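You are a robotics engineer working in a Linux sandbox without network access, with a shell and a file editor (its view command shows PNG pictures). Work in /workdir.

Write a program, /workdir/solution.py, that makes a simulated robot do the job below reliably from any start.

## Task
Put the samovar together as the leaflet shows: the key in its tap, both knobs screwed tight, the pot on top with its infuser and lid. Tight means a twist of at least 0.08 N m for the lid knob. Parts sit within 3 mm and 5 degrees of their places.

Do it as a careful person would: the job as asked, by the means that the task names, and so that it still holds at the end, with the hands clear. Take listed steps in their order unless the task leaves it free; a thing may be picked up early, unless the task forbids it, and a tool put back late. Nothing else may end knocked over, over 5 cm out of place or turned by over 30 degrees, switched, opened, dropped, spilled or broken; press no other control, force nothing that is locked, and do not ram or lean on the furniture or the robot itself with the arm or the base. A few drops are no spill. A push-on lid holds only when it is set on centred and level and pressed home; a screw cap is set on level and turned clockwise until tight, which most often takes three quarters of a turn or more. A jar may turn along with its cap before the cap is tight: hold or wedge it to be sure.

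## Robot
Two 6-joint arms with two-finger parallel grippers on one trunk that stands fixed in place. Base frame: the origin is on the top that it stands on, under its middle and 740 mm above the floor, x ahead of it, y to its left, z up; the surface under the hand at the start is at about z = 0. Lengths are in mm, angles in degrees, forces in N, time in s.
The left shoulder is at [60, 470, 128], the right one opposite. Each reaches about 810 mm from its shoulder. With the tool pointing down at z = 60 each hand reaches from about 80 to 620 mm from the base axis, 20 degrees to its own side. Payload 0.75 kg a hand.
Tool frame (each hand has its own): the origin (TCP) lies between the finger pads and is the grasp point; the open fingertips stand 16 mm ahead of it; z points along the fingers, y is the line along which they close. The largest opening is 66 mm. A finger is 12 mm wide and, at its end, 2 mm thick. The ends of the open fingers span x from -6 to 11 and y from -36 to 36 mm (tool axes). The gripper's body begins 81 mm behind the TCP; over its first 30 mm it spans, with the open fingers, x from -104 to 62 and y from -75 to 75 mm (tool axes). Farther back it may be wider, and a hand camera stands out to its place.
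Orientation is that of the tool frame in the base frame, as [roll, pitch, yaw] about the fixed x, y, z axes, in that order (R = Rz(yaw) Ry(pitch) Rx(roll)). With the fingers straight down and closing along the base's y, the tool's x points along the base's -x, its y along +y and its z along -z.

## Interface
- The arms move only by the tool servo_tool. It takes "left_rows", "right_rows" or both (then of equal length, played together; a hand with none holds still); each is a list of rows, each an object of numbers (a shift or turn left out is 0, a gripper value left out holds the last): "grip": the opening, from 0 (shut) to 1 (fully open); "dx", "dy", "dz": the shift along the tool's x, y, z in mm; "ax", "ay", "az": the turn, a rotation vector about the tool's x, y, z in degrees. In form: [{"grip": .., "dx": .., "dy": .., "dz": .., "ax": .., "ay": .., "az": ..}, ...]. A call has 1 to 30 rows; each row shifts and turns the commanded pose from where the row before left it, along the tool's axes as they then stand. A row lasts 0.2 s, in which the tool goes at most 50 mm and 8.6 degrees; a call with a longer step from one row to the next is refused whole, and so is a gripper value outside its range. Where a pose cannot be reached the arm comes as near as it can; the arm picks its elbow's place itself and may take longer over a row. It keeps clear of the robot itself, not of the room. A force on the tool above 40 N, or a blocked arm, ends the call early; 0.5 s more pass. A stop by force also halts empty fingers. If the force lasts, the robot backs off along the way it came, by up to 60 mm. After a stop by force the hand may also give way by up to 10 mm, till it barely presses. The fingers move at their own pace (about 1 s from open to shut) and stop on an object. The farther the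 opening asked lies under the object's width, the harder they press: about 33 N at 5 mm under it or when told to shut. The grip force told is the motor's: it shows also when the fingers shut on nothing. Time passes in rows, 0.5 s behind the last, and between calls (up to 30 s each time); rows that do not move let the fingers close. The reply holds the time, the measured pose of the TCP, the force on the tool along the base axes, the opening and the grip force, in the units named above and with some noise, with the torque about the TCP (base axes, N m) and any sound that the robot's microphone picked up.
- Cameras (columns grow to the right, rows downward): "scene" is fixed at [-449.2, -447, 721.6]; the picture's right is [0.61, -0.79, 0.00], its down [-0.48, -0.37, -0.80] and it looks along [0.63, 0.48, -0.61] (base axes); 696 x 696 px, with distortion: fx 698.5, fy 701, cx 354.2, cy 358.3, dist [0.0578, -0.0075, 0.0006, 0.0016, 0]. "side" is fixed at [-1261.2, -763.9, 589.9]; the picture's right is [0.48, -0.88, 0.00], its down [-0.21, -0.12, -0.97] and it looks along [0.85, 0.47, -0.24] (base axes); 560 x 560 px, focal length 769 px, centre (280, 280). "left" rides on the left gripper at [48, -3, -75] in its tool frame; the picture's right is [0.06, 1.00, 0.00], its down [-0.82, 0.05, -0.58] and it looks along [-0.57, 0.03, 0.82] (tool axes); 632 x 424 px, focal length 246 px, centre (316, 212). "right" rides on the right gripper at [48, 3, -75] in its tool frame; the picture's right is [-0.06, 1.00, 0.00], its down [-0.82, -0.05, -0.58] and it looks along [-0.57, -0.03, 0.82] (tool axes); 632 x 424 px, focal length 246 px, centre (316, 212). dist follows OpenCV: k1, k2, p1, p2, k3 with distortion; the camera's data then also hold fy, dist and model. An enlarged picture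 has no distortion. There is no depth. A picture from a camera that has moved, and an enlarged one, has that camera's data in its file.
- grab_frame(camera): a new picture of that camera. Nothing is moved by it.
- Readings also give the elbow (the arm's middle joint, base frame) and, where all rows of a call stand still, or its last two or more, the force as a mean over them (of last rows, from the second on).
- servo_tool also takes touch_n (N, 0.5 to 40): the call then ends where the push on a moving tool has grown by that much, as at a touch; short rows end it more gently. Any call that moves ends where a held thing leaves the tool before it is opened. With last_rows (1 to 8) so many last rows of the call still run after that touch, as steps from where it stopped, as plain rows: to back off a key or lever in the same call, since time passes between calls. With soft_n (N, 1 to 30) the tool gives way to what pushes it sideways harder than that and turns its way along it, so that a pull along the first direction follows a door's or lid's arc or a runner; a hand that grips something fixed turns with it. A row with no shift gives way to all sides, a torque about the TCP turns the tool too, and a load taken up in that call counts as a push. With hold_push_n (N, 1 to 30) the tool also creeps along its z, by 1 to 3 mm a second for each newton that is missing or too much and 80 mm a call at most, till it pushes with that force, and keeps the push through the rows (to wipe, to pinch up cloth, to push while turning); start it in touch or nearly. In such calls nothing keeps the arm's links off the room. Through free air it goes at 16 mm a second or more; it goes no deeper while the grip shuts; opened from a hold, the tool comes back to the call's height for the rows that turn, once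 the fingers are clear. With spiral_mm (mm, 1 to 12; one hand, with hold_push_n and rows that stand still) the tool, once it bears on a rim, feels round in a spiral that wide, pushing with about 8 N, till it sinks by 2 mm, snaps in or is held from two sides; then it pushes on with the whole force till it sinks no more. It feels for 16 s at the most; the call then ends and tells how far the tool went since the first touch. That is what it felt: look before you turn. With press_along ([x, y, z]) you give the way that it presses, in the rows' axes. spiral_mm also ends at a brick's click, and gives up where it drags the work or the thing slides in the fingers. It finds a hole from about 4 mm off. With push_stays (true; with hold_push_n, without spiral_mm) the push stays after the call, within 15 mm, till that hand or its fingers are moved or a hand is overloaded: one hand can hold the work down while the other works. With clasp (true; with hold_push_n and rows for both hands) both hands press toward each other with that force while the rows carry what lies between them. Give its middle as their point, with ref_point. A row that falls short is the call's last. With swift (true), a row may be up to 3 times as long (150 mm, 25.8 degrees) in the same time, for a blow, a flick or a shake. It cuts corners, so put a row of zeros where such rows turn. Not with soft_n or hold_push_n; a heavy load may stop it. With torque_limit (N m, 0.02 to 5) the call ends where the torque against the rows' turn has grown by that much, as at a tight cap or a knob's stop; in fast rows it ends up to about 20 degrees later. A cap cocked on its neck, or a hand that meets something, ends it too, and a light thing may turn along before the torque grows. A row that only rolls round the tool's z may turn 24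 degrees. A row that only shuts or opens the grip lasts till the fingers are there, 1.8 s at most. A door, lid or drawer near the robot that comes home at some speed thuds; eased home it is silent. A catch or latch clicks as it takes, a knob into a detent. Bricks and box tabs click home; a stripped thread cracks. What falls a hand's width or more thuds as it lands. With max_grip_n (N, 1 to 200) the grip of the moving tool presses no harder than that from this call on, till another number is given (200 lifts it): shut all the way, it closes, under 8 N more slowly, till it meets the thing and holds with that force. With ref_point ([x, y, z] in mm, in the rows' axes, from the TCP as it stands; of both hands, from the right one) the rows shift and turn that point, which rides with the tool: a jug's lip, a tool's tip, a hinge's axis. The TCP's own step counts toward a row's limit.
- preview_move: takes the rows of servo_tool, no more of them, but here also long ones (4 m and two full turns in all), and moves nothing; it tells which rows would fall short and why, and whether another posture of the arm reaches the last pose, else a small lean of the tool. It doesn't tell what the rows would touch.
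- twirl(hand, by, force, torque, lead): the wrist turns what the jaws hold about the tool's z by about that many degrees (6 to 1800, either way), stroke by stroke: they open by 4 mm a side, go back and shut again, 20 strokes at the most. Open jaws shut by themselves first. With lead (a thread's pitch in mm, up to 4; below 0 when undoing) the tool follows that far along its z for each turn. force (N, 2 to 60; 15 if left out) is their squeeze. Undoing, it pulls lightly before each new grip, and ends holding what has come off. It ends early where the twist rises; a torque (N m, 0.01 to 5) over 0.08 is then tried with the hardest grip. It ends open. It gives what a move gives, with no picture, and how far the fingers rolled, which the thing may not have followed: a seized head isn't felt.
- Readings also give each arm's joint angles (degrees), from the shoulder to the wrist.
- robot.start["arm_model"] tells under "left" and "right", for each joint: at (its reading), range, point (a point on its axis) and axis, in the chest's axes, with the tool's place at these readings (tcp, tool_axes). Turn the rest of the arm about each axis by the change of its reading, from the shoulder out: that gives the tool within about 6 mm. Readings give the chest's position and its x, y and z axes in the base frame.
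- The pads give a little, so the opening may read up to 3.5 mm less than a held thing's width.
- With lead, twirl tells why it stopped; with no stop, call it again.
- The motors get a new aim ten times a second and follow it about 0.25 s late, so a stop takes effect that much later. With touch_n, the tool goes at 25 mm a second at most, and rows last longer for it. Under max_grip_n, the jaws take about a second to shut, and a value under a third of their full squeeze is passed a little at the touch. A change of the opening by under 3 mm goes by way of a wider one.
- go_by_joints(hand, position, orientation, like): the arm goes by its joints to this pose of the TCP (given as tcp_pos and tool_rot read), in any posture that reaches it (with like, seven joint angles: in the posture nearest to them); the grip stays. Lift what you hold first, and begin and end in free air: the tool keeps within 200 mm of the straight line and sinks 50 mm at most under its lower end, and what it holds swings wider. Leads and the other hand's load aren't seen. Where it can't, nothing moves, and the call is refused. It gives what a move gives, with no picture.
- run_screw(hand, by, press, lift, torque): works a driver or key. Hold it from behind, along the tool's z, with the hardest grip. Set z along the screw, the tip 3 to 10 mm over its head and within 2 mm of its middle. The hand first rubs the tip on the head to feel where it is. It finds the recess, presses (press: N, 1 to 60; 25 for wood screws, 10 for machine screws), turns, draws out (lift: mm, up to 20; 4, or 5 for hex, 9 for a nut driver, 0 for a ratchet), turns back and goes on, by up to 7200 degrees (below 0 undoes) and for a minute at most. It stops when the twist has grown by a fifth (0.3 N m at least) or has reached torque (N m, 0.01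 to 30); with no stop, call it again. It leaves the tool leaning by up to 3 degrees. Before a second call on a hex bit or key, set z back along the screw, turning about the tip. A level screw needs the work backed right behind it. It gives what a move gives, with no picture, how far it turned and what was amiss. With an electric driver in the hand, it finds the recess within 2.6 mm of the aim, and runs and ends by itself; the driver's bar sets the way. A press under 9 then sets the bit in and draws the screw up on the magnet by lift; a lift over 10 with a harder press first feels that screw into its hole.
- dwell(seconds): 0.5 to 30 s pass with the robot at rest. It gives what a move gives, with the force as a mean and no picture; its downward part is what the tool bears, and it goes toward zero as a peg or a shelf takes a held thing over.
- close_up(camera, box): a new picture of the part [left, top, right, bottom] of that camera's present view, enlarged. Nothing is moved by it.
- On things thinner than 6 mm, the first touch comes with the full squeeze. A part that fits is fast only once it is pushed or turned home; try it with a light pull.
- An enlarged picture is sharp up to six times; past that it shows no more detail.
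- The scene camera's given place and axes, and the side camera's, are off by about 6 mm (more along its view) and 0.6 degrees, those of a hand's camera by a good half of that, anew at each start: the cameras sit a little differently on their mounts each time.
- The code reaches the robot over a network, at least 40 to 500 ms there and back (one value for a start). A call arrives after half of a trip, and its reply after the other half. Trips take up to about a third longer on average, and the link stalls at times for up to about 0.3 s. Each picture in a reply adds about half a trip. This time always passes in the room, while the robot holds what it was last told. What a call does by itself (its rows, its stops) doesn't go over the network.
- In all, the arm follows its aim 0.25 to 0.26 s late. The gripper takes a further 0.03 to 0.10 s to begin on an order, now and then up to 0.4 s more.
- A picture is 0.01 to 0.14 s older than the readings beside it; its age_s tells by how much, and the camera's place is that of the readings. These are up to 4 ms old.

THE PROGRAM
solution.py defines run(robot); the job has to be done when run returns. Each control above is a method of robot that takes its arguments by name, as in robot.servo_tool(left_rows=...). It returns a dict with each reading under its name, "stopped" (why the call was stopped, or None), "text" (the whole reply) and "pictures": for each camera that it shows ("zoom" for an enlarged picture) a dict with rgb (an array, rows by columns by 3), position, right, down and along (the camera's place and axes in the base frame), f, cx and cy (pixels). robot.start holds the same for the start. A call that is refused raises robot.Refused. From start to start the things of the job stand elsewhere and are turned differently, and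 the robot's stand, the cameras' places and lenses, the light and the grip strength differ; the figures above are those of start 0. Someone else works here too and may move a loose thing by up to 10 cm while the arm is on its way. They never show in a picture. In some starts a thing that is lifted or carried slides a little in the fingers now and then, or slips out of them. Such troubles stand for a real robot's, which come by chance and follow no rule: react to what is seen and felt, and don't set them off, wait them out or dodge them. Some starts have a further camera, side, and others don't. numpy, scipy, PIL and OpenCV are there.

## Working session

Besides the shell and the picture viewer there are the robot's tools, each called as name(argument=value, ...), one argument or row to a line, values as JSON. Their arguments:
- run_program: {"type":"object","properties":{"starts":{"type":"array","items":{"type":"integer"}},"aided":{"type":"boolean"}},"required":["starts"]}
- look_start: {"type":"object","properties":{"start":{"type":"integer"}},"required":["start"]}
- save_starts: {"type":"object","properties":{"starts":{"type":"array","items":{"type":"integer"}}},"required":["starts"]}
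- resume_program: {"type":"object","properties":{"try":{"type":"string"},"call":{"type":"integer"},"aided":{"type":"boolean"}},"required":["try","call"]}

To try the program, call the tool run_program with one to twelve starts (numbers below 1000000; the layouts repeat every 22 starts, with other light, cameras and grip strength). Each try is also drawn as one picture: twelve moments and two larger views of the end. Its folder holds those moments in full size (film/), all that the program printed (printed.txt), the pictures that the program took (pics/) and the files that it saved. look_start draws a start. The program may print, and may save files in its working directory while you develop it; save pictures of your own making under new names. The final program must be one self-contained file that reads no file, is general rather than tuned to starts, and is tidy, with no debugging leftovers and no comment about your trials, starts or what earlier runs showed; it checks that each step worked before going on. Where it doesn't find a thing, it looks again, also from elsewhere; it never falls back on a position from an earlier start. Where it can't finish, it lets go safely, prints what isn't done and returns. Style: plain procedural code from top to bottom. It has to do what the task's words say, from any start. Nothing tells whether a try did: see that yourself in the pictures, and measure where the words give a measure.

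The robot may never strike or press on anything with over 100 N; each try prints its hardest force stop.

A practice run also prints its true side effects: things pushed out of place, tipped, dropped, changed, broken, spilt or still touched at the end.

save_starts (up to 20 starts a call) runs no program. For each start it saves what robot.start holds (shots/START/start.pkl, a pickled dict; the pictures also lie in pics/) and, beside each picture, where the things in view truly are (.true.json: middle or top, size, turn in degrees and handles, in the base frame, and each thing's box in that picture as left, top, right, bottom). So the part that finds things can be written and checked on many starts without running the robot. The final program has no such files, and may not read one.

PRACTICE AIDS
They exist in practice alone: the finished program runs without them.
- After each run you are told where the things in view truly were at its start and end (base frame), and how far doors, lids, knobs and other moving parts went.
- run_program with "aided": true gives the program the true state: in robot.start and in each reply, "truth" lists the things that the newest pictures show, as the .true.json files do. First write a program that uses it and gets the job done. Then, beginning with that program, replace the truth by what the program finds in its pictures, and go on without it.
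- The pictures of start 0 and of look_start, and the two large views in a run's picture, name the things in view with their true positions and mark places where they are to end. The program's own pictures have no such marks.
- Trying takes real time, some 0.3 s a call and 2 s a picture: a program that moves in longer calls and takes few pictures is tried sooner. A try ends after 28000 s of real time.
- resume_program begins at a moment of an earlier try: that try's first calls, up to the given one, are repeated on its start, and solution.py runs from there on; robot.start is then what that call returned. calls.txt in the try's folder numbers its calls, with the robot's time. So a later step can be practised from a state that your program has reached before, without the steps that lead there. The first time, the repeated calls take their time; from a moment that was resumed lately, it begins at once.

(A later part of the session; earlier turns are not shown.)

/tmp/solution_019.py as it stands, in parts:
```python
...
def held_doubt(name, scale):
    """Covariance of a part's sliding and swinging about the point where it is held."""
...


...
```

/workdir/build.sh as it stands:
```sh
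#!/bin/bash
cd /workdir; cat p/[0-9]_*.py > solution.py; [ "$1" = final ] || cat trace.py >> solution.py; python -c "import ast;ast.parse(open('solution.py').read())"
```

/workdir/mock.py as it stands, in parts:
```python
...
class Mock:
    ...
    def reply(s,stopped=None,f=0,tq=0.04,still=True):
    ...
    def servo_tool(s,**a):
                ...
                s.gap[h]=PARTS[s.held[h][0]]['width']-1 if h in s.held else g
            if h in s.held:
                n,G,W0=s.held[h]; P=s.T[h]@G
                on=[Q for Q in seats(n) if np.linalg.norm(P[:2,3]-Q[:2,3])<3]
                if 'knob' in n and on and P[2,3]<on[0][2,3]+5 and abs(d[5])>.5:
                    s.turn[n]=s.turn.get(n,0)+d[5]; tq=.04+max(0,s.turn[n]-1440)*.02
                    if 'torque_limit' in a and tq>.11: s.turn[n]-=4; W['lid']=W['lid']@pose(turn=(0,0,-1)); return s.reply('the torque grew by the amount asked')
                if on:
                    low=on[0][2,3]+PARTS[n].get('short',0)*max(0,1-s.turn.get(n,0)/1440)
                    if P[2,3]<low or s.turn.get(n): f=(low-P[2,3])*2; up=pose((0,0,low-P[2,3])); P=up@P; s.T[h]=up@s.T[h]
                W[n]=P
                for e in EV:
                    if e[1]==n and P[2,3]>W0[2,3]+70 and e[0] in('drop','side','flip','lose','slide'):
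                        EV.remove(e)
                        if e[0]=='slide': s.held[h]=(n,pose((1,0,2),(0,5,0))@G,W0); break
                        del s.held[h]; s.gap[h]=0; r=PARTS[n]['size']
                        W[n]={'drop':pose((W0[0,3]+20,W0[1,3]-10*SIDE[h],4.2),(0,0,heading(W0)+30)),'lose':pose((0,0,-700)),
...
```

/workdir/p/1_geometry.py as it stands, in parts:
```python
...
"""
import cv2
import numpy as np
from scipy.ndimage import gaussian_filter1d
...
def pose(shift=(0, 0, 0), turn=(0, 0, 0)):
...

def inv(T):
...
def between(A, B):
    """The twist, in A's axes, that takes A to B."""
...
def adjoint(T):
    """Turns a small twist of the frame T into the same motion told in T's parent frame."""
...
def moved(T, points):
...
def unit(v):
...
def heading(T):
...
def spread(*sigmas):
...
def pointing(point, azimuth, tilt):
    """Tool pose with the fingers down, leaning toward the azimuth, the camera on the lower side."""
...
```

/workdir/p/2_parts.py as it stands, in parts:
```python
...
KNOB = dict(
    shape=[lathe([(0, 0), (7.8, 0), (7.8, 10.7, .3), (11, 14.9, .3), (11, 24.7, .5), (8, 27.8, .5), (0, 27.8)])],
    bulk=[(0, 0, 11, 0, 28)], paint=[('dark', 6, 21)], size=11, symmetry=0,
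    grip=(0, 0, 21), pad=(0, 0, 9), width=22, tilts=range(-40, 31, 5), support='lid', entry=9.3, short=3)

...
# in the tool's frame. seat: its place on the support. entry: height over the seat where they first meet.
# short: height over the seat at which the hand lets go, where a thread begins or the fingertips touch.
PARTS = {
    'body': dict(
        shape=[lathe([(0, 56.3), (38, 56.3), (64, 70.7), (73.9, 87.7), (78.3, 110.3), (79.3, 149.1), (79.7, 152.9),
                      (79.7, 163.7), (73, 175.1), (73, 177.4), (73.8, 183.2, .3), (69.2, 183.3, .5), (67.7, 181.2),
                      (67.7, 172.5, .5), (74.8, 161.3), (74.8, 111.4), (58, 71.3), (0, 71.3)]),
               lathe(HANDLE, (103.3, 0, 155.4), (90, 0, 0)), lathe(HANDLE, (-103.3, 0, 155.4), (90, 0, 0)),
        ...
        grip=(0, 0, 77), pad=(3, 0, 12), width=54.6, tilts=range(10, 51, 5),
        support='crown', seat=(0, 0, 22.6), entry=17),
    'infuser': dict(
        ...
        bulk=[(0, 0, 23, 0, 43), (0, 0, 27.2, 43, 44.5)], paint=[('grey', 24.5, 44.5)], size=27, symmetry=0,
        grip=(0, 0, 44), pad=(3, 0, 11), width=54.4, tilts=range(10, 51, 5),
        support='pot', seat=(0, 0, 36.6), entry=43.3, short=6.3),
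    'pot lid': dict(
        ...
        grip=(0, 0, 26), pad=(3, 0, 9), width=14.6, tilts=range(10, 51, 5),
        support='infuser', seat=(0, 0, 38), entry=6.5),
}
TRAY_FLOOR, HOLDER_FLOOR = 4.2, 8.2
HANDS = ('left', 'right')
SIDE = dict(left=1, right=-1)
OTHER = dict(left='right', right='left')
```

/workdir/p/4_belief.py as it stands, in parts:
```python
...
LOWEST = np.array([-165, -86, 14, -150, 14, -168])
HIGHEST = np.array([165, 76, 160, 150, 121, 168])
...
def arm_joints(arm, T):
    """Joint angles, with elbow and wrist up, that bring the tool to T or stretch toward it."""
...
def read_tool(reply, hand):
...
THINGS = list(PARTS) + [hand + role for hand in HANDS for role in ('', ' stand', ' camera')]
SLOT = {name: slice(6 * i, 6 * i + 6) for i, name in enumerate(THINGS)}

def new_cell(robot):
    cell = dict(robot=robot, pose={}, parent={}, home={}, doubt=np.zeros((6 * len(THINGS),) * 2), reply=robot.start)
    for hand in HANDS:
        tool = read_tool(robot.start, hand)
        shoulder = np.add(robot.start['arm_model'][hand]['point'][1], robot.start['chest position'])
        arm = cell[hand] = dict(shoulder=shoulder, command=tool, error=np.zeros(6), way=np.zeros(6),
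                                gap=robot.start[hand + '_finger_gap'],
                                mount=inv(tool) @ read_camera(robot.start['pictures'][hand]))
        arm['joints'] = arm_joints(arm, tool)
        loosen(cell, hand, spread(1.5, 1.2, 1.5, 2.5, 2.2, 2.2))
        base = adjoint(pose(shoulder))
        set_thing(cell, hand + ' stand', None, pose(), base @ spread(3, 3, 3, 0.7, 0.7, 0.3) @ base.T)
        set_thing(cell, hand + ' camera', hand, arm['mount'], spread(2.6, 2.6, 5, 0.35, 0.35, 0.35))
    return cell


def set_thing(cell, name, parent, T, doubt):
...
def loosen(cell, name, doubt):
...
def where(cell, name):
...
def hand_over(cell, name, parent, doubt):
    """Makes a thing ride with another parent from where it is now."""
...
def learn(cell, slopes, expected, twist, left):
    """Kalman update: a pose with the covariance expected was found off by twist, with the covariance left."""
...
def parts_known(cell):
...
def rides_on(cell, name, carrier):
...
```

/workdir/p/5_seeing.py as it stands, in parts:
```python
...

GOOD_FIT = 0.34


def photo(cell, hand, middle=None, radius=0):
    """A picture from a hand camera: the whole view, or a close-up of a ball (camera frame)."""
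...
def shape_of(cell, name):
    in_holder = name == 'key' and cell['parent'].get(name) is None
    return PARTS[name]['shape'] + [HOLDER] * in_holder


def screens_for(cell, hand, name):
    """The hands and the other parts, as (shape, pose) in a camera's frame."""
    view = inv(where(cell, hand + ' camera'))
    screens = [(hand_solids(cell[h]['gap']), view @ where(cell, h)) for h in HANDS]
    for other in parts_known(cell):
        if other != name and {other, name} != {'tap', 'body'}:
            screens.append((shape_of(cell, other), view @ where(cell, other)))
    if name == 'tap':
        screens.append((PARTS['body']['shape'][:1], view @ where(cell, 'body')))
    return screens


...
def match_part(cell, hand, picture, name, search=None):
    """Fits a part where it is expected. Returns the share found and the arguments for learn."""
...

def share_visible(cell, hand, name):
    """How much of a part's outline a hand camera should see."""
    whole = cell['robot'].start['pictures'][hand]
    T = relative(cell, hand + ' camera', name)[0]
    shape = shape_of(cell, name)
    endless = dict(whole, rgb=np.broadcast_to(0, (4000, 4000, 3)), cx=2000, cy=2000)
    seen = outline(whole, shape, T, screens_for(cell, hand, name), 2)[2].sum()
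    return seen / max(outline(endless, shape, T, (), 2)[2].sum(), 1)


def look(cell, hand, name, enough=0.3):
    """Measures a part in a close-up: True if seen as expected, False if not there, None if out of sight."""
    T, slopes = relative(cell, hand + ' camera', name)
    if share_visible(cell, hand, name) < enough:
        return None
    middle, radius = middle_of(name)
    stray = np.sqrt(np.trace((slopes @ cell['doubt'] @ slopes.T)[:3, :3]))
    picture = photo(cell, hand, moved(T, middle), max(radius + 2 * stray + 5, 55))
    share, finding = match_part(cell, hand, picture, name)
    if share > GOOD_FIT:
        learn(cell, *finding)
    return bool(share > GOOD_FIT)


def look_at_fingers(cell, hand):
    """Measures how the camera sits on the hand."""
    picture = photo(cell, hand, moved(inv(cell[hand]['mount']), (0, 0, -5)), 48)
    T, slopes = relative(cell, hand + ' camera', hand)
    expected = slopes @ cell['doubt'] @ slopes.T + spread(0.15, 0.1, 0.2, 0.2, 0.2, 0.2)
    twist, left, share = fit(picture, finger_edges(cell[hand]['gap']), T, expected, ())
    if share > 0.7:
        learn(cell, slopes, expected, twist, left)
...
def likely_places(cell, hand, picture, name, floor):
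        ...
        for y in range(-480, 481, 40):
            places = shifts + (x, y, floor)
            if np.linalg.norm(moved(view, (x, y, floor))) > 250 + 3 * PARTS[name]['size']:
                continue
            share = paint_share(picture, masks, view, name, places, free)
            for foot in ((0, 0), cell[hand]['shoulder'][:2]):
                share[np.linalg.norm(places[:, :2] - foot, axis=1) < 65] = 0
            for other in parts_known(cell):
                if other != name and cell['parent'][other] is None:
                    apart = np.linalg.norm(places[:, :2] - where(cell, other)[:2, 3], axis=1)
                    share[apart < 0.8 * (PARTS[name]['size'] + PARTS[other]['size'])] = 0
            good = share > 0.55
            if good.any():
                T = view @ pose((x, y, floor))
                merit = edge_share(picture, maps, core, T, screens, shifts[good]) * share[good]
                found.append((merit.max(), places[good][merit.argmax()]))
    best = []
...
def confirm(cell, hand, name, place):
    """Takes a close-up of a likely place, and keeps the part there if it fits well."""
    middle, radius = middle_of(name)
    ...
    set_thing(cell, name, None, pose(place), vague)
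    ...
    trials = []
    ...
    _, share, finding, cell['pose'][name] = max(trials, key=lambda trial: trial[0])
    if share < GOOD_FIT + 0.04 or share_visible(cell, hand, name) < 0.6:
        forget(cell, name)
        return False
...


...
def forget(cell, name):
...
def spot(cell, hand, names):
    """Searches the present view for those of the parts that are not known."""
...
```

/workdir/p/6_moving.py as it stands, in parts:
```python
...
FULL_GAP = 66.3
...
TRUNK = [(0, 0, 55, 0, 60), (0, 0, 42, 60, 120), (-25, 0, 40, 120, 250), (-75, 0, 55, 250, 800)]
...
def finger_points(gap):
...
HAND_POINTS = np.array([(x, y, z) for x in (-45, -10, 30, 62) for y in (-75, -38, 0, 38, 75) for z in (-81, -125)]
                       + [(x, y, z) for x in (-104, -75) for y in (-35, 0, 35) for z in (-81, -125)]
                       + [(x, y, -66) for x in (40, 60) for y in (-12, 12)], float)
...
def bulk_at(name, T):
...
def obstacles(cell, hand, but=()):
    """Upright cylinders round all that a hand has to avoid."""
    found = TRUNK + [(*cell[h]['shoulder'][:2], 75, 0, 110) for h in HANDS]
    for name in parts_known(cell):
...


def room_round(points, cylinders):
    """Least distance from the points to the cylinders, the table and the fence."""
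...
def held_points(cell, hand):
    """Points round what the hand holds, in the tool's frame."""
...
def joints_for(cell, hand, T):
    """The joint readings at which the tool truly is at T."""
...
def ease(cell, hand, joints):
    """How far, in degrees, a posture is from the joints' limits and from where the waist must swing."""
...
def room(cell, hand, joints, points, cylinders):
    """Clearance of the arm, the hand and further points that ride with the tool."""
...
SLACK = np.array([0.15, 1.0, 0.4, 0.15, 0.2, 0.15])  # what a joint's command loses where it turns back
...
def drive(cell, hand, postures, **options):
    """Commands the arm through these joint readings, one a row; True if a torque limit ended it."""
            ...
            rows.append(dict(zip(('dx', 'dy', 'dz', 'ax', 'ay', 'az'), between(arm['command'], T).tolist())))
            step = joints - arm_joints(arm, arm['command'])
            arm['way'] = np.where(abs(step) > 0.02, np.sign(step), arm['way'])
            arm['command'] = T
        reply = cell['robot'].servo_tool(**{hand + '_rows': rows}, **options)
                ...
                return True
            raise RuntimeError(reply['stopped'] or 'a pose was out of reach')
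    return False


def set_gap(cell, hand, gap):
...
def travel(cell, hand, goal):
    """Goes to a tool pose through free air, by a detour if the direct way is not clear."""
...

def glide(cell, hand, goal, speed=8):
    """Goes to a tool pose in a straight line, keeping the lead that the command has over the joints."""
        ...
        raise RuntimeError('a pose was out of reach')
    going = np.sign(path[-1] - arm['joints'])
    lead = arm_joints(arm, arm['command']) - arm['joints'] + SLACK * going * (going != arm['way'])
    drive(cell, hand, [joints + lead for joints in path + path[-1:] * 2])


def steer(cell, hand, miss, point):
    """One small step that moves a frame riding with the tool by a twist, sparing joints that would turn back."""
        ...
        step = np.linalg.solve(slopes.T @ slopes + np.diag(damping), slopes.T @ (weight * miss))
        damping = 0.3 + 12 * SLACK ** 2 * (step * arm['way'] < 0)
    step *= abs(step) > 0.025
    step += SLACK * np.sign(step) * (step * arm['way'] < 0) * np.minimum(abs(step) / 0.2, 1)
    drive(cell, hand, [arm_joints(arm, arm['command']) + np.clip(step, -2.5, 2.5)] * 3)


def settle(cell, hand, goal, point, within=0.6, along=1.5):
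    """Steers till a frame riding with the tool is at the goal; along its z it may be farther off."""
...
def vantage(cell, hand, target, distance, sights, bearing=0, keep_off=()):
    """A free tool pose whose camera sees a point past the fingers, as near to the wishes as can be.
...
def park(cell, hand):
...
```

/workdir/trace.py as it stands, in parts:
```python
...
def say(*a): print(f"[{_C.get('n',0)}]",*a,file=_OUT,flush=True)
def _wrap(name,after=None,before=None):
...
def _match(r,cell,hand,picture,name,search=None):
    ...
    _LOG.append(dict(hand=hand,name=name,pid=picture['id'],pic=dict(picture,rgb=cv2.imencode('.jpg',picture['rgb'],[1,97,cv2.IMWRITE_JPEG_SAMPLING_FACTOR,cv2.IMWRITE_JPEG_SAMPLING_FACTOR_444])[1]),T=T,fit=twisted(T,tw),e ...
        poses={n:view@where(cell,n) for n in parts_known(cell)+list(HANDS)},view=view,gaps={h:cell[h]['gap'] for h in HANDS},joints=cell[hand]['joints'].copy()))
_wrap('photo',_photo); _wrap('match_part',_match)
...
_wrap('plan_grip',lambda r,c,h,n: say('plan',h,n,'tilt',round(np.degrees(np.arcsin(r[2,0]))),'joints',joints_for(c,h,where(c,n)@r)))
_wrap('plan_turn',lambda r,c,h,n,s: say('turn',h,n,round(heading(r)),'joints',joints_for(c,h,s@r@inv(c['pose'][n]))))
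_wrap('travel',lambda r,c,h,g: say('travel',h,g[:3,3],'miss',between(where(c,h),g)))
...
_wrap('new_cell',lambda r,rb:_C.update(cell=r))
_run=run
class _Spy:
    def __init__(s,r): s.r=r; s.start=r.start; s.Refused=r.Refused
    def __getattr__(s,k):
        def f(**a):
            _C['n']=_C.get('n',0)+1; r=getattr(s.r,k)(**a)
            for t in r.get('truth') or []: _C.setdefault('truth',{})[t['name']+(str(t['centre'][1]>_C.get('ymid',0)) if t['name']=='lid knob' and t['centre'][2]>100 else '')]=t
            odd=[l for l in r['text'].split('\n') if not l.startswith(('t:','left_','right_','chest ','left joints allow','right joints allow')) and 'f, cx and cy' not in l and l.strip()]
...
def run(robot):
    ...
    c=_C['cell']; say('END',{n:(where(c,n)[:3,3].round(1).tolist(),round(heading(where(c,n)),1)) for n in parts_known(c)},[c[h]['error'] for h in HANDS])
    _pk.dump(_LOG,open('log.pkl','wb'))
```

View /workdir/v/a.png

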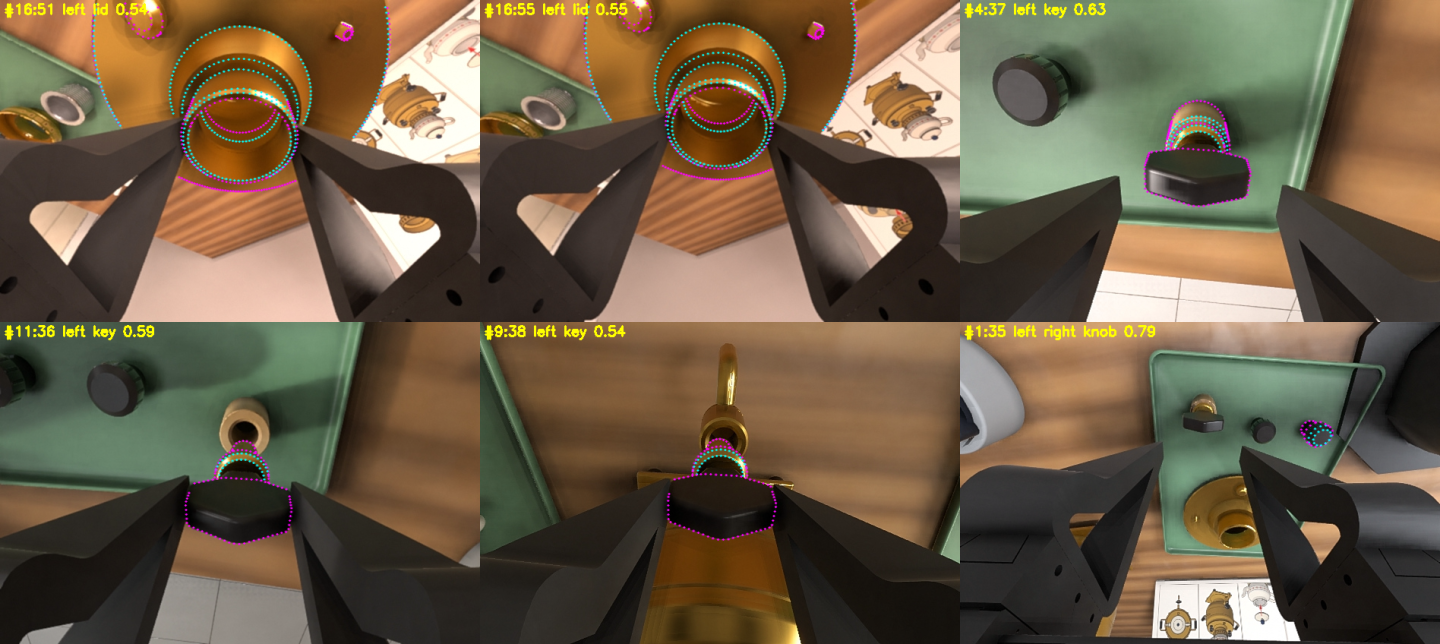

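```bash
cd /workdir; python - <<'E'
import re
def sub(f,a,b,n=1):
    s=open(f).read(); assert s.count(a)>=1,(f,a); open(f,'w').write(s.replace(a,b) if n==0 else s.replace(a,b,n))
# parts
f='p/2_parts.py'
sub(f,"tilts=range(-40, 31, 5), support='lid'","tilts=range(-45, 31, 5), support='lid'")
sub(f,"grip=(0, 0, 44), pad=(3, 0, 11), width=54.4, tilts=range(10, 51, 5),\n        support='pot', seat=(0, 0, 36.6), entry=43.3, short=6.3),",
      "grip=(0, 0, 44), pad=(3, 0, 5), width=54.4, tilts=range(10, 51, 5),\n        support='pot', seat=(0, 0, 37.6), entry=43.3),")
sub(f,"support='infuser', seat=(0, 0, 38), entry=6.5),","support='infuser', seat=(0, 0, 37.8), entry=6.5, play=0.6),")
sub(f,"support='crown', seat=(0, 0, 22.6), entry=17),","support='crown', seat=(0, 0, 22.6), entry=17, play=1.0),")
sub(f,"entry=9.3, short=3)","entry=9.3)")
sub(f,"# short: height over the seat at which the hand lets go, where a thread begins or the fingertips touch.","# play: how far it may be set off its support's axis, toward the samovar's.")
sub(f,"TRAY_FLOOR, HOLDER_FLOOR = 4.2, 8.2","TRAY_FLOOR, HOLDER_FLOOR = 4.2, 8.2\nTHREAD = 3.0  # a knob stands this much over its seat before it is screwed down")
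# seeing
f='p/5_seeing.py'
sub(f,"GOOD_FIT = 0.34\n","GOOD_FIT, SURE_FIT = 0.34, 0.52  # shares of an outline that lie on edges\n")
sub(f,"""    in_holder = name == 'key' and cell['parent'].get(name) is None
""","""    in_holder = name == 'key' and cell['parent'].get(name) is None
""")
sub(f,"if other != name and {other, name} != {'tap', 'body'}:","if other != name and {other, name} not in ({'tap', 'body'}, {'key', 'holder'}):")
sub(f,"""    share, finding = match_part(cell, hand, picture, name)
    if share > GOOD_FIT:
        learn(cell, *finding)
    return""","""    share, finding = match_part(cell, hand, picture, name)
    if share < SURE_FIT:
        doubt = cell['doubt'].copy()
        loosen(cell, hand, PLAY)
        loosen(cell, name, held_doubt(name, 1.2))
        wider = match_part(cell, hand, picture, name)
        if wider[0] > share + 0.1:
            share, finding = wider
        else:
            cell['doubt'] = doubt
    if share > GOOD_FIT:
        learn(cell, *finding)
    return""")
sub(f,"""def share_visible(""",'''def held_doubt(name, scale):
    """Covariance of a part's sliding and swinging about the point where it is held."""
    about = adjoint(pose(PARTS[name].get('grip', (0, 0, 0))))
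    return scale ** 2 * about @ spread(1, 1, 1, 2, 2, 2 if PARTS[name]['symmetry'] else 0.01) @ about.T


def share_visible(''')
sub(f,"if other != name and cell['parent'][other] is None:","if other != name and cell['parent'][other] is None and {other, name} != {'key', 'holder'}:")
sub(f,"if share < GOOD_FIT + 0.04 or share_visible","if share < (SURE_FIT if PARTS[name]['size'] < 20 else GOOD_FIT + 0.07) or share_visible")
f='p/4_belief.py'
sub(f,"SLOT = {","PLAY = spread(0.25, 0.12, 0.2, 0.6, 0.6, 1.2)  # what a push on the hand may change in the joints, unread\nSLOT = {")
# moving
f='p/6_moving.py'
sub(f,"found = TRUNK + [(*cell[h]['shoulder'][:2], 75, 0, 110) for h in HANDS]","found = TRUNK + [(*cell[h]['shoulder'][:2], 90, 0, 130) for h in HANDS]")
sub(f,"""            step = joints - arm_joints(arm, arm['command'])
            arm['way'] = np.where(abs(step) > 0.02, np.sign(step), arm['way'])
""","""            arm['way'] = np.clip(arm['way'] + 2 * (joints - arm_joints(arm, arm['command'])) / SLACK, -1, 1)
""")
sub(f,"""            raise RuntimeError(reply['stopped'] or 'a pose was out of reach')
""","""            short = re.findall(r'short by ([\\d.]+) mm and ([\\d.]+) degrees', reply['text'])
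            if reply['stopped'] or np.array(short or 99, float).max() > 8:
                raise RuntimeError(reply['stopped'] or 'a pose was out of reach')
""")
sub(f,"""    going = np.sign(path[-1] - arm['joints'])
    lead = arm_joints(arm, arm['command']) - arm['joints'] + SLACK * going * (going != arm['way'])
""","""    lead = arm_joints(arm, arm['command']) - arm['joints'] + slack_for(arm, path[-1] - arm['joints'])
""")
sub(f,"""def glide(""",'''def slack_for(arm, step):
    """What must be added to a step of the joints' commands to overcome their friction."""
    return SLACK / 2 * (np.sign(step) - arm['way']) * np.minimum(abs(step) / 0.2, 1)


def glide(''')
sub(f,"""        damping = 0.3 + 12 * SLACK ** 2 * (step * arm['way'] < 0)
    step *= abs(step) > 0.025
    step += SLACK * np.sign(step) * (step * arm['way'] < 0) * np.minimum(abs(step) / 0.2, 1)
    drive(cell, hand, [arm_joints(arm, arm['command']) + np.clip(step, -2.5, 2.5)] * 3)
""","""        damping = 0.3 + 3 * (SLACK * (np.sign(step) - arm['way'])) ** 2
    step, before = step * (abs(step) > 0.025), arm['joints']
    drive(cell, hand, [arm_joints(arm, arm['command']) + np.clip(step + slack_for(arm, step), -2.5, 2.5)] * 3)
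    arm['way'] = np.where((arm['joints'] - before) * np.sign(step) > 0.08, np.sign(step), arm['way'])
""")
sub('p/1_geometry.py',"import cv2\n","import re\n\nimport cv2\n")
E
cat > p/7_job.py <<'E'
# ---------------------------------------------------------------- finding the parts

LOOSE = dict(left=('lid', 'key', 'left knob', 'right knob'), right=('pot', 'crown', 'pot lid', 'infuser'))
# Points on the left side of the table that are looked at in turn; those on the right mirror them.
SURVEY = [(170, 255), (75, 295), (70, 200), (250, 210), (190, 350), (140, 130), (300, 320), (300, 130), (0, 300)]


def survey(cell, hand, names):
    """Looks at place after place on the hand's side till these parts are found."""
    for x, y in SURVEY:
        if all(name in cell['pose'] for name in names) and cell[hand]['measured']:
            return
        goal = vantage(cell, hand, (x, y * SIDE[hand], 0), 250, (10, 0, 20, -10, 30))
        if goal is not None:
            park(cell, OTHER[hand])
            travel(cell, hand, goal)
            cell[hand]['measured'] = cell[hand]['measured'] or look_at_fingers(cell, hand)
            spot(cell, hand, names)


def find_part(cell, name):
    """Searches the part's own side of the table and, if need be, the other one."""
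    hand = 'left' if name in LOOSE['left'] else 'right'
    survey(cell, hand, LOOSE[hand])
    survey(cell, OTHER[hand], [name])
    if name not in cell['pose']:
        raise RuntimeError('it was not found')


def find_body(cell, hands):
    """Finds the samovar and its tap from above."""
    for x, y in ((250, 10), (200, 60), (300, -60), (200, -60), (300, 60)):
        for hand in hands:
            park(cell, OTHER[hand])
            goal = vantage(cell, hand, (x, y, 150), 290, (25, 35, 45))
            if goal is None:
                continue
            travel(cell, hand, goal)
            spot(cell, hand, ['body'])
            if 'body' in cell['pose']:
                if 'tap' not in cell['pose']:
                    set_thing(cell, 'tap', 'body', pose(PARTS['tap']['seat']), spread(0.4, 0.7, 0.7, 0.2, 0.2, 0.2))
                if look(cell, hand, 'tap'):
                    return
                forget(cell, 'body')
    raise RuntimeError('the samovar was not found')


def measure_body(cell, hands):
    """Finds the samovar and looks at it from several sides, which also shows the errors of the arms' readings."""
    find_body(cell, hands)
    for hand in hands:
        park(cell, OTHER[hand])
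        for bearing in (-30, 30):
            goal = vantage(cell, hand, moved(where(cell, 'body'), (0, -20, 120)), 250, (30, 40, 50), bearing)
            if goal is not None:
                travel(cell, hand, goal)
                for name in ('body', 'tap'):
                    look(cell, hand, name)


def look_round(cell, hand, name):
    """Makes sure that the neighbours of a loose part still stand where they were."""
    near = [other for other in LOOSE[hand] if other != name and cell['parent'].get(other, 'unknown') is None
            and share_visible(cell, hand, other) > 0.6]
    picture = photo(cell, hand) if near else None
    gone = [other for other in near
            if match_part(cell, hand, picture, other)[0] < GOOD_FIT and not look(cell, hand, other)]
    for other in gone:
        forget(cell, other)
    if gone:
        raise RuntimeError('things beside it have been moved')


# ---------------------------------------------------------------- gripping

def nearer_hand(cell, name):
    return min(HANDS, key=lambda hand: np.linalg.norm(where(cell, name)[:3, 3] - cell[hand]['shoulder']))


def open_gap(name):
    return min(PARTS[name]['width'] + (9 if 'knob' in name else 14), FULL_GAP)


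def grip_merit(cell, hand, name, T, grip, rise, cylinders):
    """How well a grip suits a part at T, going straight up and backing off: clear of things, easy for the joints."""
    fingers, own, merit = finger_points(open_gap(name)), np.array(bulk_at(name, T)), np.inf
    for tool in (T @ grip, pose((0, 0, rise)) @ T @ grip, T @ grip @ pose((0, 0, -55))):
        joints = joints_for(cell, hand, tool)
        margin = ease(cell, hand, joints)
        if margin < 0:
            return -np.inf
        space = min(room(cell, hand, joints, fingers, cylinders), room_round(moved(tool, HAND_POINTS), own))
        merit = min(merit, min(margin, 25) / 2.5 + min(space, 18) - 10 * max(4 - space, 0)
                    - abs(joints[3]) / 12 - abs(joints[5]) / 60)
    return merit


def plan_grip(cell, hand, name):
    """The tool's pose in the part's frame that suits both the part's present place and its seat best."""
    part, here, seat = PARTS[name], where(cell, name), seat_of(cell, name)
    cylinders = obstacles(cell, hand, [name])
    azimuths = (90, 270) if name == 'key' else range(0, 360, 15)
    best, best_merit = None, -30
    for tilt in part['tilts']:
        for point in {part['grip'], (part['grip'][0], -part['grip'][1], part['grip'][2])}:
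            grips = [pose(turn=(0, 0, a)) @ pointing(point, 0, tilt) @ pose(np.negative(part['pad'])) for a in azimuths]
            picks, places = [[grip_merit(cell, hand, name, T, grip, rise, cylinders) for grip in grips]
                             for T, rise in ((here, 45), (seat, part['entry'] + 25))]
            for grip, pick, place in zip(grips, picks, places):
                place = place if part['symmetry'] == 360 else max(places)
                merit = min(pick, place) + 0.3 * (pick + place) - max(tilt, -2 * tilt) / 6
                merit -= 15 * sum(np.linalg.norm(between(here @ grip, tool)) < 9 for tool in cell['failed'])
                if merit > best_merit:
                    best, best_merit = grip, merit
    if best is None:
        raise RuntimeError('no grip is in reach')
    return best


def plan_turn(cell, hand, name, seat):
    """Of the headings that the held part may have on a seat, the one that suits the hand best."""
    part, cylinders, grip = PARTS[name], obstacles(cell, hand), inv(cell['pose'][name])
    turns = [pose(turn=(0, 0, angle)) for angle in range(0, 360, part['symmetry'] or 10)]
    merits = [grip_merit(cell, hand, name, seat @ turn, grip, part['entry'] + 25, cylinders) for turn in turns]
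    return turns[np.argmax(merits)] if max(merits) > -45 else None


def holds(cell, hand, name):
    return abs(cell[hand]['gap'] - PARTS[name]['width'] + 1) < 3.5


def must_see(cell, hand, name):
    """Measures a part again, and gives up the place of a loose one if it has gone."""
    if look(cell, hand, name) is False:
        if cell['parent'][name] is None:
            forget(cell, name)
        raise RuntimeError('it is no longer where it was')


def take_hold(cell, hand, name, grip):
    """Closes in on a part, looking at it on the way, and shuts the fingers on it."""
    tool = pose()
    park(cell, OTHER[hand])
    cell['failed'].append(where(cell, name) @ grip)
    travel(cell, hand, where(cell, name) @ grip @ pose((0, 0, -55)))
    set_gap(cell, hand, open_gap(name))
    must_see(cell, hand, name)
    if cell['parent'][name] is None:
        look_round(cell, hand, name)
    settle(cell, hand, where(cell, name) @ grip @ pose((0, 0, -45)), tool, 2, 10)
    cell['task'] = hand, name
    glide(cell, hand, where(cell, name) @ grip @ pose((0, 0, -22)))
    must_see(cell, hand, name)
    settle(cell, hand, where(cell, name) @ grip @ pose((0, 0, -18)), tool, 1.2, 6)
    glide(cell, hand, where(cell, name) @ grip @ pose((0, 0, -3)), 5)
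    settle(cell, hand, where(cell, name) @ grip, tool, 0.7, 0.9)
    if np.linalg.norm(between(where(cell, hand), where(cell, name) @ grip)[:3]) > 5:
        raise RuntimeError('the fingers did not get to it')
    set_gap(cell, hand, 0)
    if not holds(cell, hand, name):
        raise RuntimeError('the grip missed')
    cell['failed'].pop()


def pick_up(cell, name):
    """Finds a part, grips it, lifts it and measures how it sits in the fingers."""
    find_part(cell, name)
    hand = nearer_hand(cell, name)
    park(cell, OTHER[hand])
    take_hold(cell, hand, name, plan_grip(cell, hand, name))
    if cell['parent'][name] is None:
        cell['home'][name] = where(cell, name)
        if name == 'key':
            set_thing(cell, 'holder', None, where(cell, name), spread(1, 1, 0.3, 0, 0, 0))
    hand_over(cell, name, hand, held_doubt(name, 1))
    glide(cell, hand, pose((0, 0, 45)) @ where(cell, hand), 6)
    loosen(cell, hand, spread(0.02, 0.2, 0.2, 0.1, 0.2, 0.1))
    measure_load(cell, hand, name)


def measure_load(cell, hand, name):
    """Measures the part in the hand, allowing more and more for its having slid."""
    for scale in (0.3, 2, 4):
        loosen(cell, name, held_doubt(name, scale))
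        if holds(cell, hand, name) and look(cell, hand, name):
            return
    raise RuntimeError('it is not seen in the hand')


# ---------------------------------------------------------------- setting down

def upright(T):
    return pose(T[:3, 3], (0, 0, heading(T)))


def seat_of(cell, name):
    """A part's place on its support: upright, with the samovar's heading, and as near its axis as may be."""
    part, body = PARTS[name], where(cell, 'body')
    place = moved(where(cell, part['support']), part['seat'])
    inward = (body[:3, 3] - place) * (1, 1, 0)
    return pose(place + unit(inward) * min(np.linalg.norm(inward), part.get('play', 0)), (0, 0, heading(body)))


def release_height(cell, name):
    """How far over its seat a part is let go: where the thread begins, or where the fingertips meet the pot."""
    if name == 'infuser':
        tips = moved(inv(cell['pose'][name]), [(x, 0, 16) for x in (-1.4, 8.2)])
        return max(PARTS[name]['entry'] - tips[:, 2].min(), 0)
    return THREAD * ('knob' in name)


def lower(cell, hand, name, seat):
    """Lowers the part along its seat's axis till it rests on something; returns its height over the seat."""
    point, heights, pushes = cell['pose'][name], [], []
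    for _ in range(70):
        miss = between(where(cell, hand) @ point, seat)
        heights.append(-miss[2])
        pushes.append(cell['reply'][hand + '_mean force'][2])
        stalled = sum(height - heights[-1] < 1.2 for height in heights[:-1])
        push = pushes[-1] - max(np.median(pushes), 2)
        if heights[-1] < -1.5 or stalled > (2 if heights[-1] < 1.5 else 4 if push > 0 else 8) or (stalled and push > 5):
            break
        miss *= 0.6
        miss[2] = -2
        steer(cell, hand, miss, point)
    return heights[-1]


def look_at_stack(cell, eye, name, enough):
    """Measures the two parts that bear a part."""
    support = PARTS[name]['support']
    return [look(cell, eye, below, enough) for below in (support, PARTS[support].get('support')) if below]


def bring_home(cell, hand, name, turn):
    """Carries the held part over its seat and lowers it till it rests there."""
    entry = PARTS[name]['entry']

    def seat(up):
        return pose((0, 0, up)) @ seat_of(cell, name) @ turn

    def measure():
        measure_load(cell, hand, name)
        seen = look_at_stack(cell, OTHER[hand], name, 0.4) + look_at_stack(cell, hand, name, 0.3)
        if False in seen and True not in seen:
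            forget(cell, 'body')
            raise RuntimeError('the samovar is no longer where it was')
        look(cell, OTHER[hand], name, 0.45)

    travel(cell, hand, seat(entry + 25) @ inv(cell['pose'][name]))
    for _ in range(3):
        measure()
        settle(cell, hand, seat(entry + 18), cell['pose'][name], 2, 8)
        glide(cell, hand, seat(entry + 7) @ inv(cell['pose'][name]), 4)
        measure()
        settle(cell, hand, seat(entry + 5), cell['pose'][name], 0.6, 2.5)
        height = lower(cell, hand, name, seat(release_height(cell, name)))
        loosen(cell, 'body', spread(0.5, 0.5, 0, 0, 0, 0.2))
        if height < (5 if name == 'infuser' else 2.5):
            return
        glide(cell, hand, seat(entry + 20) @ inv(cell['pose'][name]), 4)
        loosen(cell, hand, PLAY / 4)
    raise RuntimeError('it did not go into its place')


def let_go(cell, hand, name):
    set_gap(cell, hand, open_gap(name))
    glide(cell, hand, where(cell, hand) @ pose((0, 0, -55)), 6)
    cell['task'] = None


def put_back(cell, hand, name):
    """Sets a held part down where it was taken from."""
    if name == 'key':
        home = where(cell, 'holder')
    else:
        home = cell['home'][name]
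    home = home @ (pose() if (turn := plan_turn(cell, hand, name, home)) is None else turn)
    park(cell, OTHER[hand])
    travel(cell, hand, pose((0, 0, 40)) @ home @ inv(cell['pose'][name]))
    if name == 'key' and look(cell, hand, 'holder'):
        home[:3, 3] = where(cell, 'holder')[:3, 3]
    settle(cell, hand, pose((0, 0, 30)) @ home, cell['pose'][name], 0.8, 5)
    lower(cell, hand, name, pose((0, 0, -4)) @ home)
    hand_over(cell, name, None, held_doubt(name, 2))
    let_go(cell, hand, name)


def watch(cell, hand, name, seat):
    """Brings the other hand to where its camera sees the part go onto its seat."""
    other = OTHER[hand]
    points = moved(seat @ inv(cell['pose'][name]), np.r_[HAND_POINTS[::3], [(0, 0, 0)]])
    keep_off = [(x, y, 45, z - 40, z + 110) for x, y, z in points] + bulk_at(name, pose((0, 0, 30)) @ seat)
    goal = vantage(cell, other, moved(seat, (0, 0, 15 + PARTS[name]['entry'])), 170 + PARTS[name]['size'],
                   (65, 55, 75, 45, 35), 0, keep_off)
    if goal is not None:
        travel(cell, other, goal)


def check_seat(cell, hand, name, seat):
    """Measures where a part has come to rest on its support, and whether that is its place."""
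    part = PARTS[name]
    place = inv(where(cell, part['support'])) @ seat
    place = pose(place[:3, 3], (0, 0, heading(place) if part['symmetry'] else 0))
    set_thing(cell, name, part['support'], place, spread(2, 2, 2, 2, 2, 3 if part['symmetry'] else 0.01))
    loosen(cell, hand, PLAY / 4)
    for eye in (hand, OTHER[hand]):
        look(cell, eye, part['support'], 0.4)
    if not any([look(cell, eye, name) for eye in (hand, OTHER[hand])]):
        loosen(cell, name, spread(3, 3, 6, 8, 8, 8 if part['symmetry'] else 0))
        if not any([look(cell, eye, name) for eye in (hand, OTHER[hand])]):
            forget(cell, name)
            raise RuntimeError('it is not seen in its place')
    off = between(place, cell['pose'][name])
    if np.linalg.norm(off[:3]) > 3 or np.linalg.norm(off[3:]) > 4.5:
        raise RuntimeError('it does not sit right')


def fit_part(cell, name):
    """Takes a part from where it is to its seat."""
    if cell['parent'].get(name) not in HANDS:
        pick_up(cell, name)
    hand = cell['parent'][name]
    turn = plan_turn(cell, hand, name, seat_of(cell, name))
    if turn is None:
        put_back(cell, hand, name)
        raise RuntimeError('it sat badly in the fingers')
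    watch(cell, hand, name, seat_of(cell, name) @ turn)
    bring_home(cell, hand, name, turn)
    hand_over(cell, name, PARTS[name]['support'], np.zeros((6, 6)))
    let_go(cell, hand, name)
    check_seat(cell, hand, name, pose((0, 0, THREAD * ('knob' in name))) @ seat_of(cell, name) @ turn)


# ---------------------------------------------------------------- screwing the knobs on

TIGHT = 0.145  # N m beyond the friction of a free turn; the task asks for 0.08
ROLL = np.eye(6)[5]
LID_SHIFT = spread(0.7, 0.7, 0.1, 0.1, 0.1, 2)


def twist_felt(cell, hand):
    return -np.dot(cell['reply'][hand + '_wrist_torque'], read_tool(cell['reply'], hand)[:3, 2])


def roll_on(cell, hand, pace, free):
    """Rolls the wrist clockwise to its limit, degree by degree where the twist rises; True once the knob is tight."""
    arm, careful, felt = cell[hand], 0, [0, 0]
    posture = arm_joints(arm, arm['command']) * (1 - ROLL)
    while arm['joints'][5] < HIGHEST[5] - 8 or (careful and arm['joints'][5] < HIGHEST[5]):
        roll = arm_joints(arm, arm['command'])[5]
        if careful:
            drive(cell, hand, [posture + (roll + 1) * ROLL] * 2)
            careful -= 1
            felt.append(twist_felt(cell, hand))
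            if np.mean(felt[-3:]) > np.median(free) + TIGHT:
                return True
        else:
            angles = np.minimum(np.arange(roll + pace, HIGHEST[5] - 3 + pace, pace)[:29], HIGHEST[5] - 3)
            rows = [posture + angle * ROLL for angle in (*angles, angles[-1])]
            if drive(cell, hand, rows, torque_limit=0.07) or twist_felt(cell, hand) > np.median(free) + 0.08:
                careful = 25
            else:
                free.append(twist_felt(cell, hand))
    return False


def turn_stroke(cell, hand, pace, free):
    """One stroke of the wrist, pressing down so that the lid stays put; True once the knob is tight."""
    arm = cell[hand]
    relaxed = arm_joints(arm, arm['command'])
    steer(cell, hand, np.array([0, 0, 8, 0, 0, 0]), pose())
    tight = roll_on(cell, hand, pace, free)
    drive(cell, hand, [np.r_[relaxed[:5], arm['joints'][5]]] * 2)
    return tight


def over_knob(cell, hand, name):
    """The upright tool pose on a knob with the wrist wound back as far as it goes."""
    grip = pointing(KNOB['grip'], 0, 0) @ pose((0, 0, -11))
    tools = [pose(where(cell, name)[:3, 3], (0, 0, turn)) @ grip for turn in range(0, 360, 5)]
    return min(tools, key=lambda tool: (joints_for(cell, hand, tool)[5] - LOWEST[5] - 4) % 360)


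def grip_again(cell, hand, name):
    """Opens, winds the wrist back, measures the knob and shuts on it again."""
    arm = cell[hand]
    set_gap(cell, hand, open_gap(name))
    joints = arm_joints(arm, arm['command'])
    wound = np.r_[joints[:5], joints_for(cell, hand, over_knob(cell, hand, name))[5]]
    drive(cell, hand, [*np.linspace(joints, wound, int(abs(wound - joints)[5] / 8) + 3), wound, wound])
    loosen(cell, hand, PLAY)
    loosen(cell, 'lid', LID_SHIFT / 4)
    loosen(cell, name, spread(0, 0, 0.7, 0, 0, 0))
    must_see(cell, hand, name)
    look(cell, hand, 'lid', 0.2)
    settle(cell, hand, over_knob(cell, hand, name), pose(), 1, 1.2)
    set_gap(cell, hand, 0)
    if not holds(cell, hand, name):
        raise RuntimeError('the grip missed')


def look_at_lid(cell, hand):
    """Measures the lid, its knobs and the samovar from one place above them."""
    goal = vantage(cell, hand, moved(where(cell, 'lid'), (0, -10, 0)), 215, (25, 15, 35))
    if goal is not None:
        travel(cell, hand, goal)
    loosen(cell, hand, PLAY)
    loosen(cell, 'lid', LID_SHIFT)
    for name in ('body', 'tap', 'lid', 'left knob', 'right knob'):
        if rides_on(cell, name, 'body'):
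            look(cell, hand, name, 0.25)


def screw_tight(cell, name):
    """Screws a knob that stands on its stud down, stroke by stroke, more slowly as it nears the lid."""
    if cell['parent'].get(name) != 'lid':
        fit_part(cell, name)
    hand, free = nearer_hand(cell, name), [0.04]
    set_thing(cell, name, 'lid', pose((0, 0, THREAD / 2)) @ pose(PARTS[name]['seat']), spread(0.3, 0.3, 2, 1, 1, 0.01))
    take_hold(cell, hand, name, inv(where(cell, name)) @ over_knob(cell, hand, name))
    for pace in (8, 8, 8, 5, 3, 3, 3, 3):
        if turn_stroke(cell, hand, pace, free):
            let_go(cell, hand, name)
            look_at_lid(cell, hand)
            check_seat(cell, hand, name, seat_of(cell, name))
            return
        grip_again(cell, hand, name)
    raise RuntimeError('it does not get tight')


def square_lid(cell, name):
    """Where the lid has turned along with a knob, turns it back by its chimney."""
    hand = max(HANDS, key=lambda hand: -abs(where(cell, hand)[1, 3] - where(cell, name)[1, 3]))
    for _ in range(3):
        if abs(heading(cell['pose'][name])) < 2.2:
            return
        take_hold(cell, hand, name, plan_grip(cell, hand, name))
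        point = inv(where(cell, hand)) @ where(cell, name)
        for _ in range(4):
            steer(cell, hand, between(where(cell, hand) @ point, seat_of(cell, name)) * (0.7, 0.7, 0, 0, 0, 0.8), point)
        set_thing(cell, name, 'body', pose(PARTS[name]['seat']), LID_SHIFT)
        let_go(cell, hand, name)
        look_at_lid(cell, hand)
    if abs(heading(cell['pose'][name])) > 4:
        raise RuntimeError('it stays turned')


# ---------------------------------------------------------------- the job

STEPS = [(fit_part, 'key'), (fit_part, 'lid'), (square_lid, 'lid'),
         (fit_part, 'left knob'), (screw_tight, 'left knob'), (square_lid, 'lid'),
         (fit_part, 'right knob'), (screw_tight, 'right knob'), (square_lid, 'lid'),
         (fit_part, 'crown'), (fit_part, 'pot'), (fit_part, 'infuser'), (fit_part, 'pot lid')]


def recover(cell):
    """After a mishap: keeps a part that is still held, else opens the hand and draws it back."""
    if cell['task'] is None:
        return
    hand, name = cell['task']
    loosen(cell, hand, PLAY)
    if cell['parent'].get(name) == hand:
        set_gap(cell, hand, 0)
        if holds(cell, hand, name):
            return
        forget(cell, name)
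    let_go(cell, hand, name)


def prepare(cell):
    """Finds whatever is not known: the parts on both sides, and the samovar."""
    for hand in HANDS:
        if not cell[hand]['measured']:
            park(cell, hand)
            survey(cell, hand, LOOSE[hand])
    if 'body' not in cell['pose']:
        measure_body(cell, [hand for hand in HANDS if not len(held_points(cell, hand))])


def attempt(cell, step, name, tries):
    """Does a step, recovering from its mishaps; True if it is done."""
    for _ in range(tries):
        try:
            recover(cell)
            step(cell, name)
            return True
        except (RuntimeError, cell['robot'].Refused) as trouble:
            print(f'{name}: {trouble}')
    return False


def withdraw(cell, hand):
    """Puts down whatever the hand holds and takes it out of the way."""
    for name in parts_known(cell):
        if cell['parent'][name] == hand:
            put_back(cell, hand, name)
    park(cell, hand)


def run(robot):
    cell, to_do = new_cell(robot), list(STEPS)

    def next_step(cell, name):
        prepare(cell)
        to_do[0][0](cell, name)

    while to_do and attempt(cell, next_step, to_do[0][1], 5):
        del to_do[0]
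    for hand in HANDS:
        attempt(cell, withdraw, hand, 3)
    if to_do:
        print('Not done:', ', '.join(dict.fromkeys(name for _, name in to_do)))
    else:
        print('The samovar is put together.')
E
python - <<'E'
import os; os.chdir('/workdir')
def sub(f,a,b,n=1):
    s=open(f).read(); assert s.count(a)>=1,(f,a); open(f,'w').write(s.replace(a,b,n))
sub('p/4_belief.py',"cell = dict(robot=robot, pose={}, parent={}, home={}, doubt=np.zeros((6 * len(THINGS),) * 2), reply=robot.start)",
"cell = dict(robot=robot, reply=robot.start, pose={}, parent={}, doubt=np.zeros((6 * len(THINGS),) * 2),\n                home={}, failed=[], task=None)")
sub('p/4_belief.py',"gap=robot.start[hand + '_finger_gap'],\n","gap=robot.start[hand + '_finger_gap'], measured=False,\n")
sub('trace.py',"_run=run\n",'''_DR=[]
def _tk(c):
    T=_C.get('truth',{}); k=[t for n,t in T.items() if 'knob' in n and t['centre'][2]>150]; h=where(c,c['task'][0])[:3,3]
    k=min(k,key=lambda t:np.linalg.norm(t['centre']-h)) if k else dict(yaw=0)
    return f"lid {T['samovar lid']['yaw']-T['brass samovar']['yaw']:.0f} knob {(k['yaw']-T['samovar lid']['yaw'])%360:.0f}" if 'samovar lid' in T else ''
def _drive(r,c,h,ps,**k):
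    a=c[h]; rp=c['reply']; _DR.append(dict(call=_C['n'],hand=h,n=len(ps),cmd=arm_joints(a,a['command']),q=a['joints'].copy(),way=a['way'].copy(),err=a['error'].copy(),f=rp.get(h+'_mean force',rp[h+'_ft_force']),tq=rp[h+'_wrist_torque'],t=rp.get('t')))
    if _C.get('rolling'): say('ROLL' if k else 'roll','STOP' if r else '',round(a['joints'][5],1),round(twist_felt(c,h),3),'fz',round(_DR[-1]['f'][2]),_tk(c))
_wrap('drive',_drive)
_wrap('roll_on',lambda r,*a:_C.update(rolling=0),lambda *a:_C.update(rolling=1))
_wrap('let_go',lambda r,c,h,n:_C.update(rolling=0))
_wrap('look_at_lid',lambda r,c,h: say('LID',between(pose(PARTS['lid']['seat']),c['pose']['lid']),[(t['centre'],t['yaw']) for n,t in _C.get('truth',{}).items() if n in('samovar lid','brass samovar','tap key')]))
_print=print
def print(*a,**k):
    _print(*a,**k)
    if not k and 'cell' in _C: say('TROUBLE',*a,[(n,t['centre'],t['tilt']) for n,t in _C.get('truth',{}).items() if a and str(a[0]).split(':')[0].split()[-1] in n])
_run=run
''')
sub('trace.py',"_pk.dump(_LOG,open('log.pkl','wb'))","_pk.dump(_LOG,open('log.pkl','wb')); _pk.dump(_DR,open('drive.pkl','wb'))")
sub('trace.py',"""            for t in r.get('truth') or []: _C.setdefault('truth',{})[t['name']+(str(t['centre'][1]>_C.get('ymid',0)) if t['name']=='lid knob' and t['centre'][2]>100 else '')]=t""",
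"""            T=_C.setdefault('truth',{}); new=r.get('truth') or []
            if any(t['name']=='lid knob' for t in new): [T.pop(n) for n in list(T) if 'knob' in n]
            for i,t in enumerate(new): T[t['name']+(str(i) if t['name']=='lid knob' else '')]=t""")
sub('trace.py',"joints=cell[hand]['joints'].copy()))","joints=cell[hand]['joints'].copy(),way=cell[hand]['way'].copy()))")
sub('trace.py',"_wrap('plan_turn',lambda r,c,h,n,s: say(","_wrap('plan_turn',lambda r,c,h,n,s: r is not None and say(")
sub('mock.py',"low=on[0][2,3]+PARTS[n].get('short',0)*","low=on[0][2,3]+(3*('knob' in n)+11*(n=='infuser'))*")
E
grep -n "STEPS" trace.py; ./build.sh; timeout 500 python mock.py 12 | cut -c1-600; grep -E "SEAT|TROUBLE|lowered|plan|LID|Err" /tmp/mock/trace.txt | cut -c1-150
```

```text
The samovar is put together.
calls 370 pics 173 sim 797 cpu 36 {'pot': ([238.0, 34.0, 220.0], -87), 'pot lid': ([238.0, 35.0, 296.0], 28), 'crown': ([238.0, 34.0, 198.0], -42), 'infuser': ([239.0, 34.0, 258.0], 18), 'left knob': ([235.0, 90.0, 187.0], 69), 'right knob': ([240.0, -23.0, 186.0], 60), 'lid': ([238.0, 34.0, 176.0], -89), 'key': ([123.0, 28.0, 80.0], 93), 'body': ([238.0, 34.0, 0.0], -87)} {'left knob': np.float64(1449.101947081269), 'right knob': np.float64(1448.5336673399522)} dict_keys([]) []
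[41] plan left key tilt 0 joints [-95.4  -2.4 127.   -0.   55.3  85.6]
[80] lowered 0.0
[84] SEAT key [-0. -0.  0. -0.] lean 0.1 lidyaw -91.0 TRUTH 
[84] plan left lid tilt -10 joints [-52.5  -8.4 136.8  -2.2  41.7  10. ]
[114] lowered -0.0
[118] SEAT lid [ 0. -0. -0. -0.] lean 0.3 lidyaw -0.0 TRUTH 
[119] plan left left knob tilt 30 joints [-90.5   4.9 134.2  -0.3  70.9  -0.4]
[154] lowered 0.0
[160] SEAT left knob [ -0.2  -0.1   0.  100. ] lean 0.2 lidyaw -0.0 TRUTH 
[235] LID [-0.2 -0.4 -0.  -0.1  0.2 -0.7] []
[237] SEAT left knob [-0.9 -1.  -0.3 -0.8] lean 0.4 lidyaw -0.8 TRUTH 
[237] plan left right knob tilt 10 joints [-90.8  -2.2 134.8  -0.2  57.3  -0.5]
[272] lowered 0.0
[278] SEAT right knob [ -0.    0.2  -0.  109.1] lean 0.5 lidyaw -0.9 TRUTH 
[353] LID [ 0.  -0.2 -0.1 -0.1  0.3 -1.5] []
[355] SEAT right knob [ 0.5  0.8  0.  -1.6] lean 0.4 lidyaw -1.6 TRUTH 
[355] plan right crown tilt -15 joints [101.7  -5.3 135.3 -19.7  46.9  85.1]
[396] lowered 0.0
[402] SEAT crown [   0.2    0.     0.  -131.8] lean 0.6 lidyaw -1.8 TRUTH 
[403] plan right pot tilt -30 joints [ 39.7  -7.2 130.7  32.3  37.3 -62.9]
[442] lowered 0.0
[447] SEAT pot [-0.   0.2  0.   0. ] lean 0.6 lidyaw -1.8 TRUTH 
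[448] plan right infuser tilt -35 joints [ 95.1  22.4 107.8 -29.3  74.  139.4]
[496] lowered 0.3
[502] SEAT infuser [ -0.   -0.2   0.  170. ] lean 0.5 lidyaw -1.8 TRUTH 
[503] plan right pot lid tilt -30 joints [ 80.1   6.5 130.5 -27.1  64.1 141.7]
[537] lowered 0.0
[541] SEAT pot lid [  0.2   0.1  -0.  160. ] lean 0.7 lidyaw -1.8 TRUTH 
[543] TROUBLE The samovar is put together. []
[543] TROUBLE calls 370 pics 173 sim 797 cpu 36 {'pot': ([238.0, 34.0, 220.0], -87), 'pot lid': ([238.0, 35.0, 296.0], 28), 'crown': ([238.0, 34.0, 19
```

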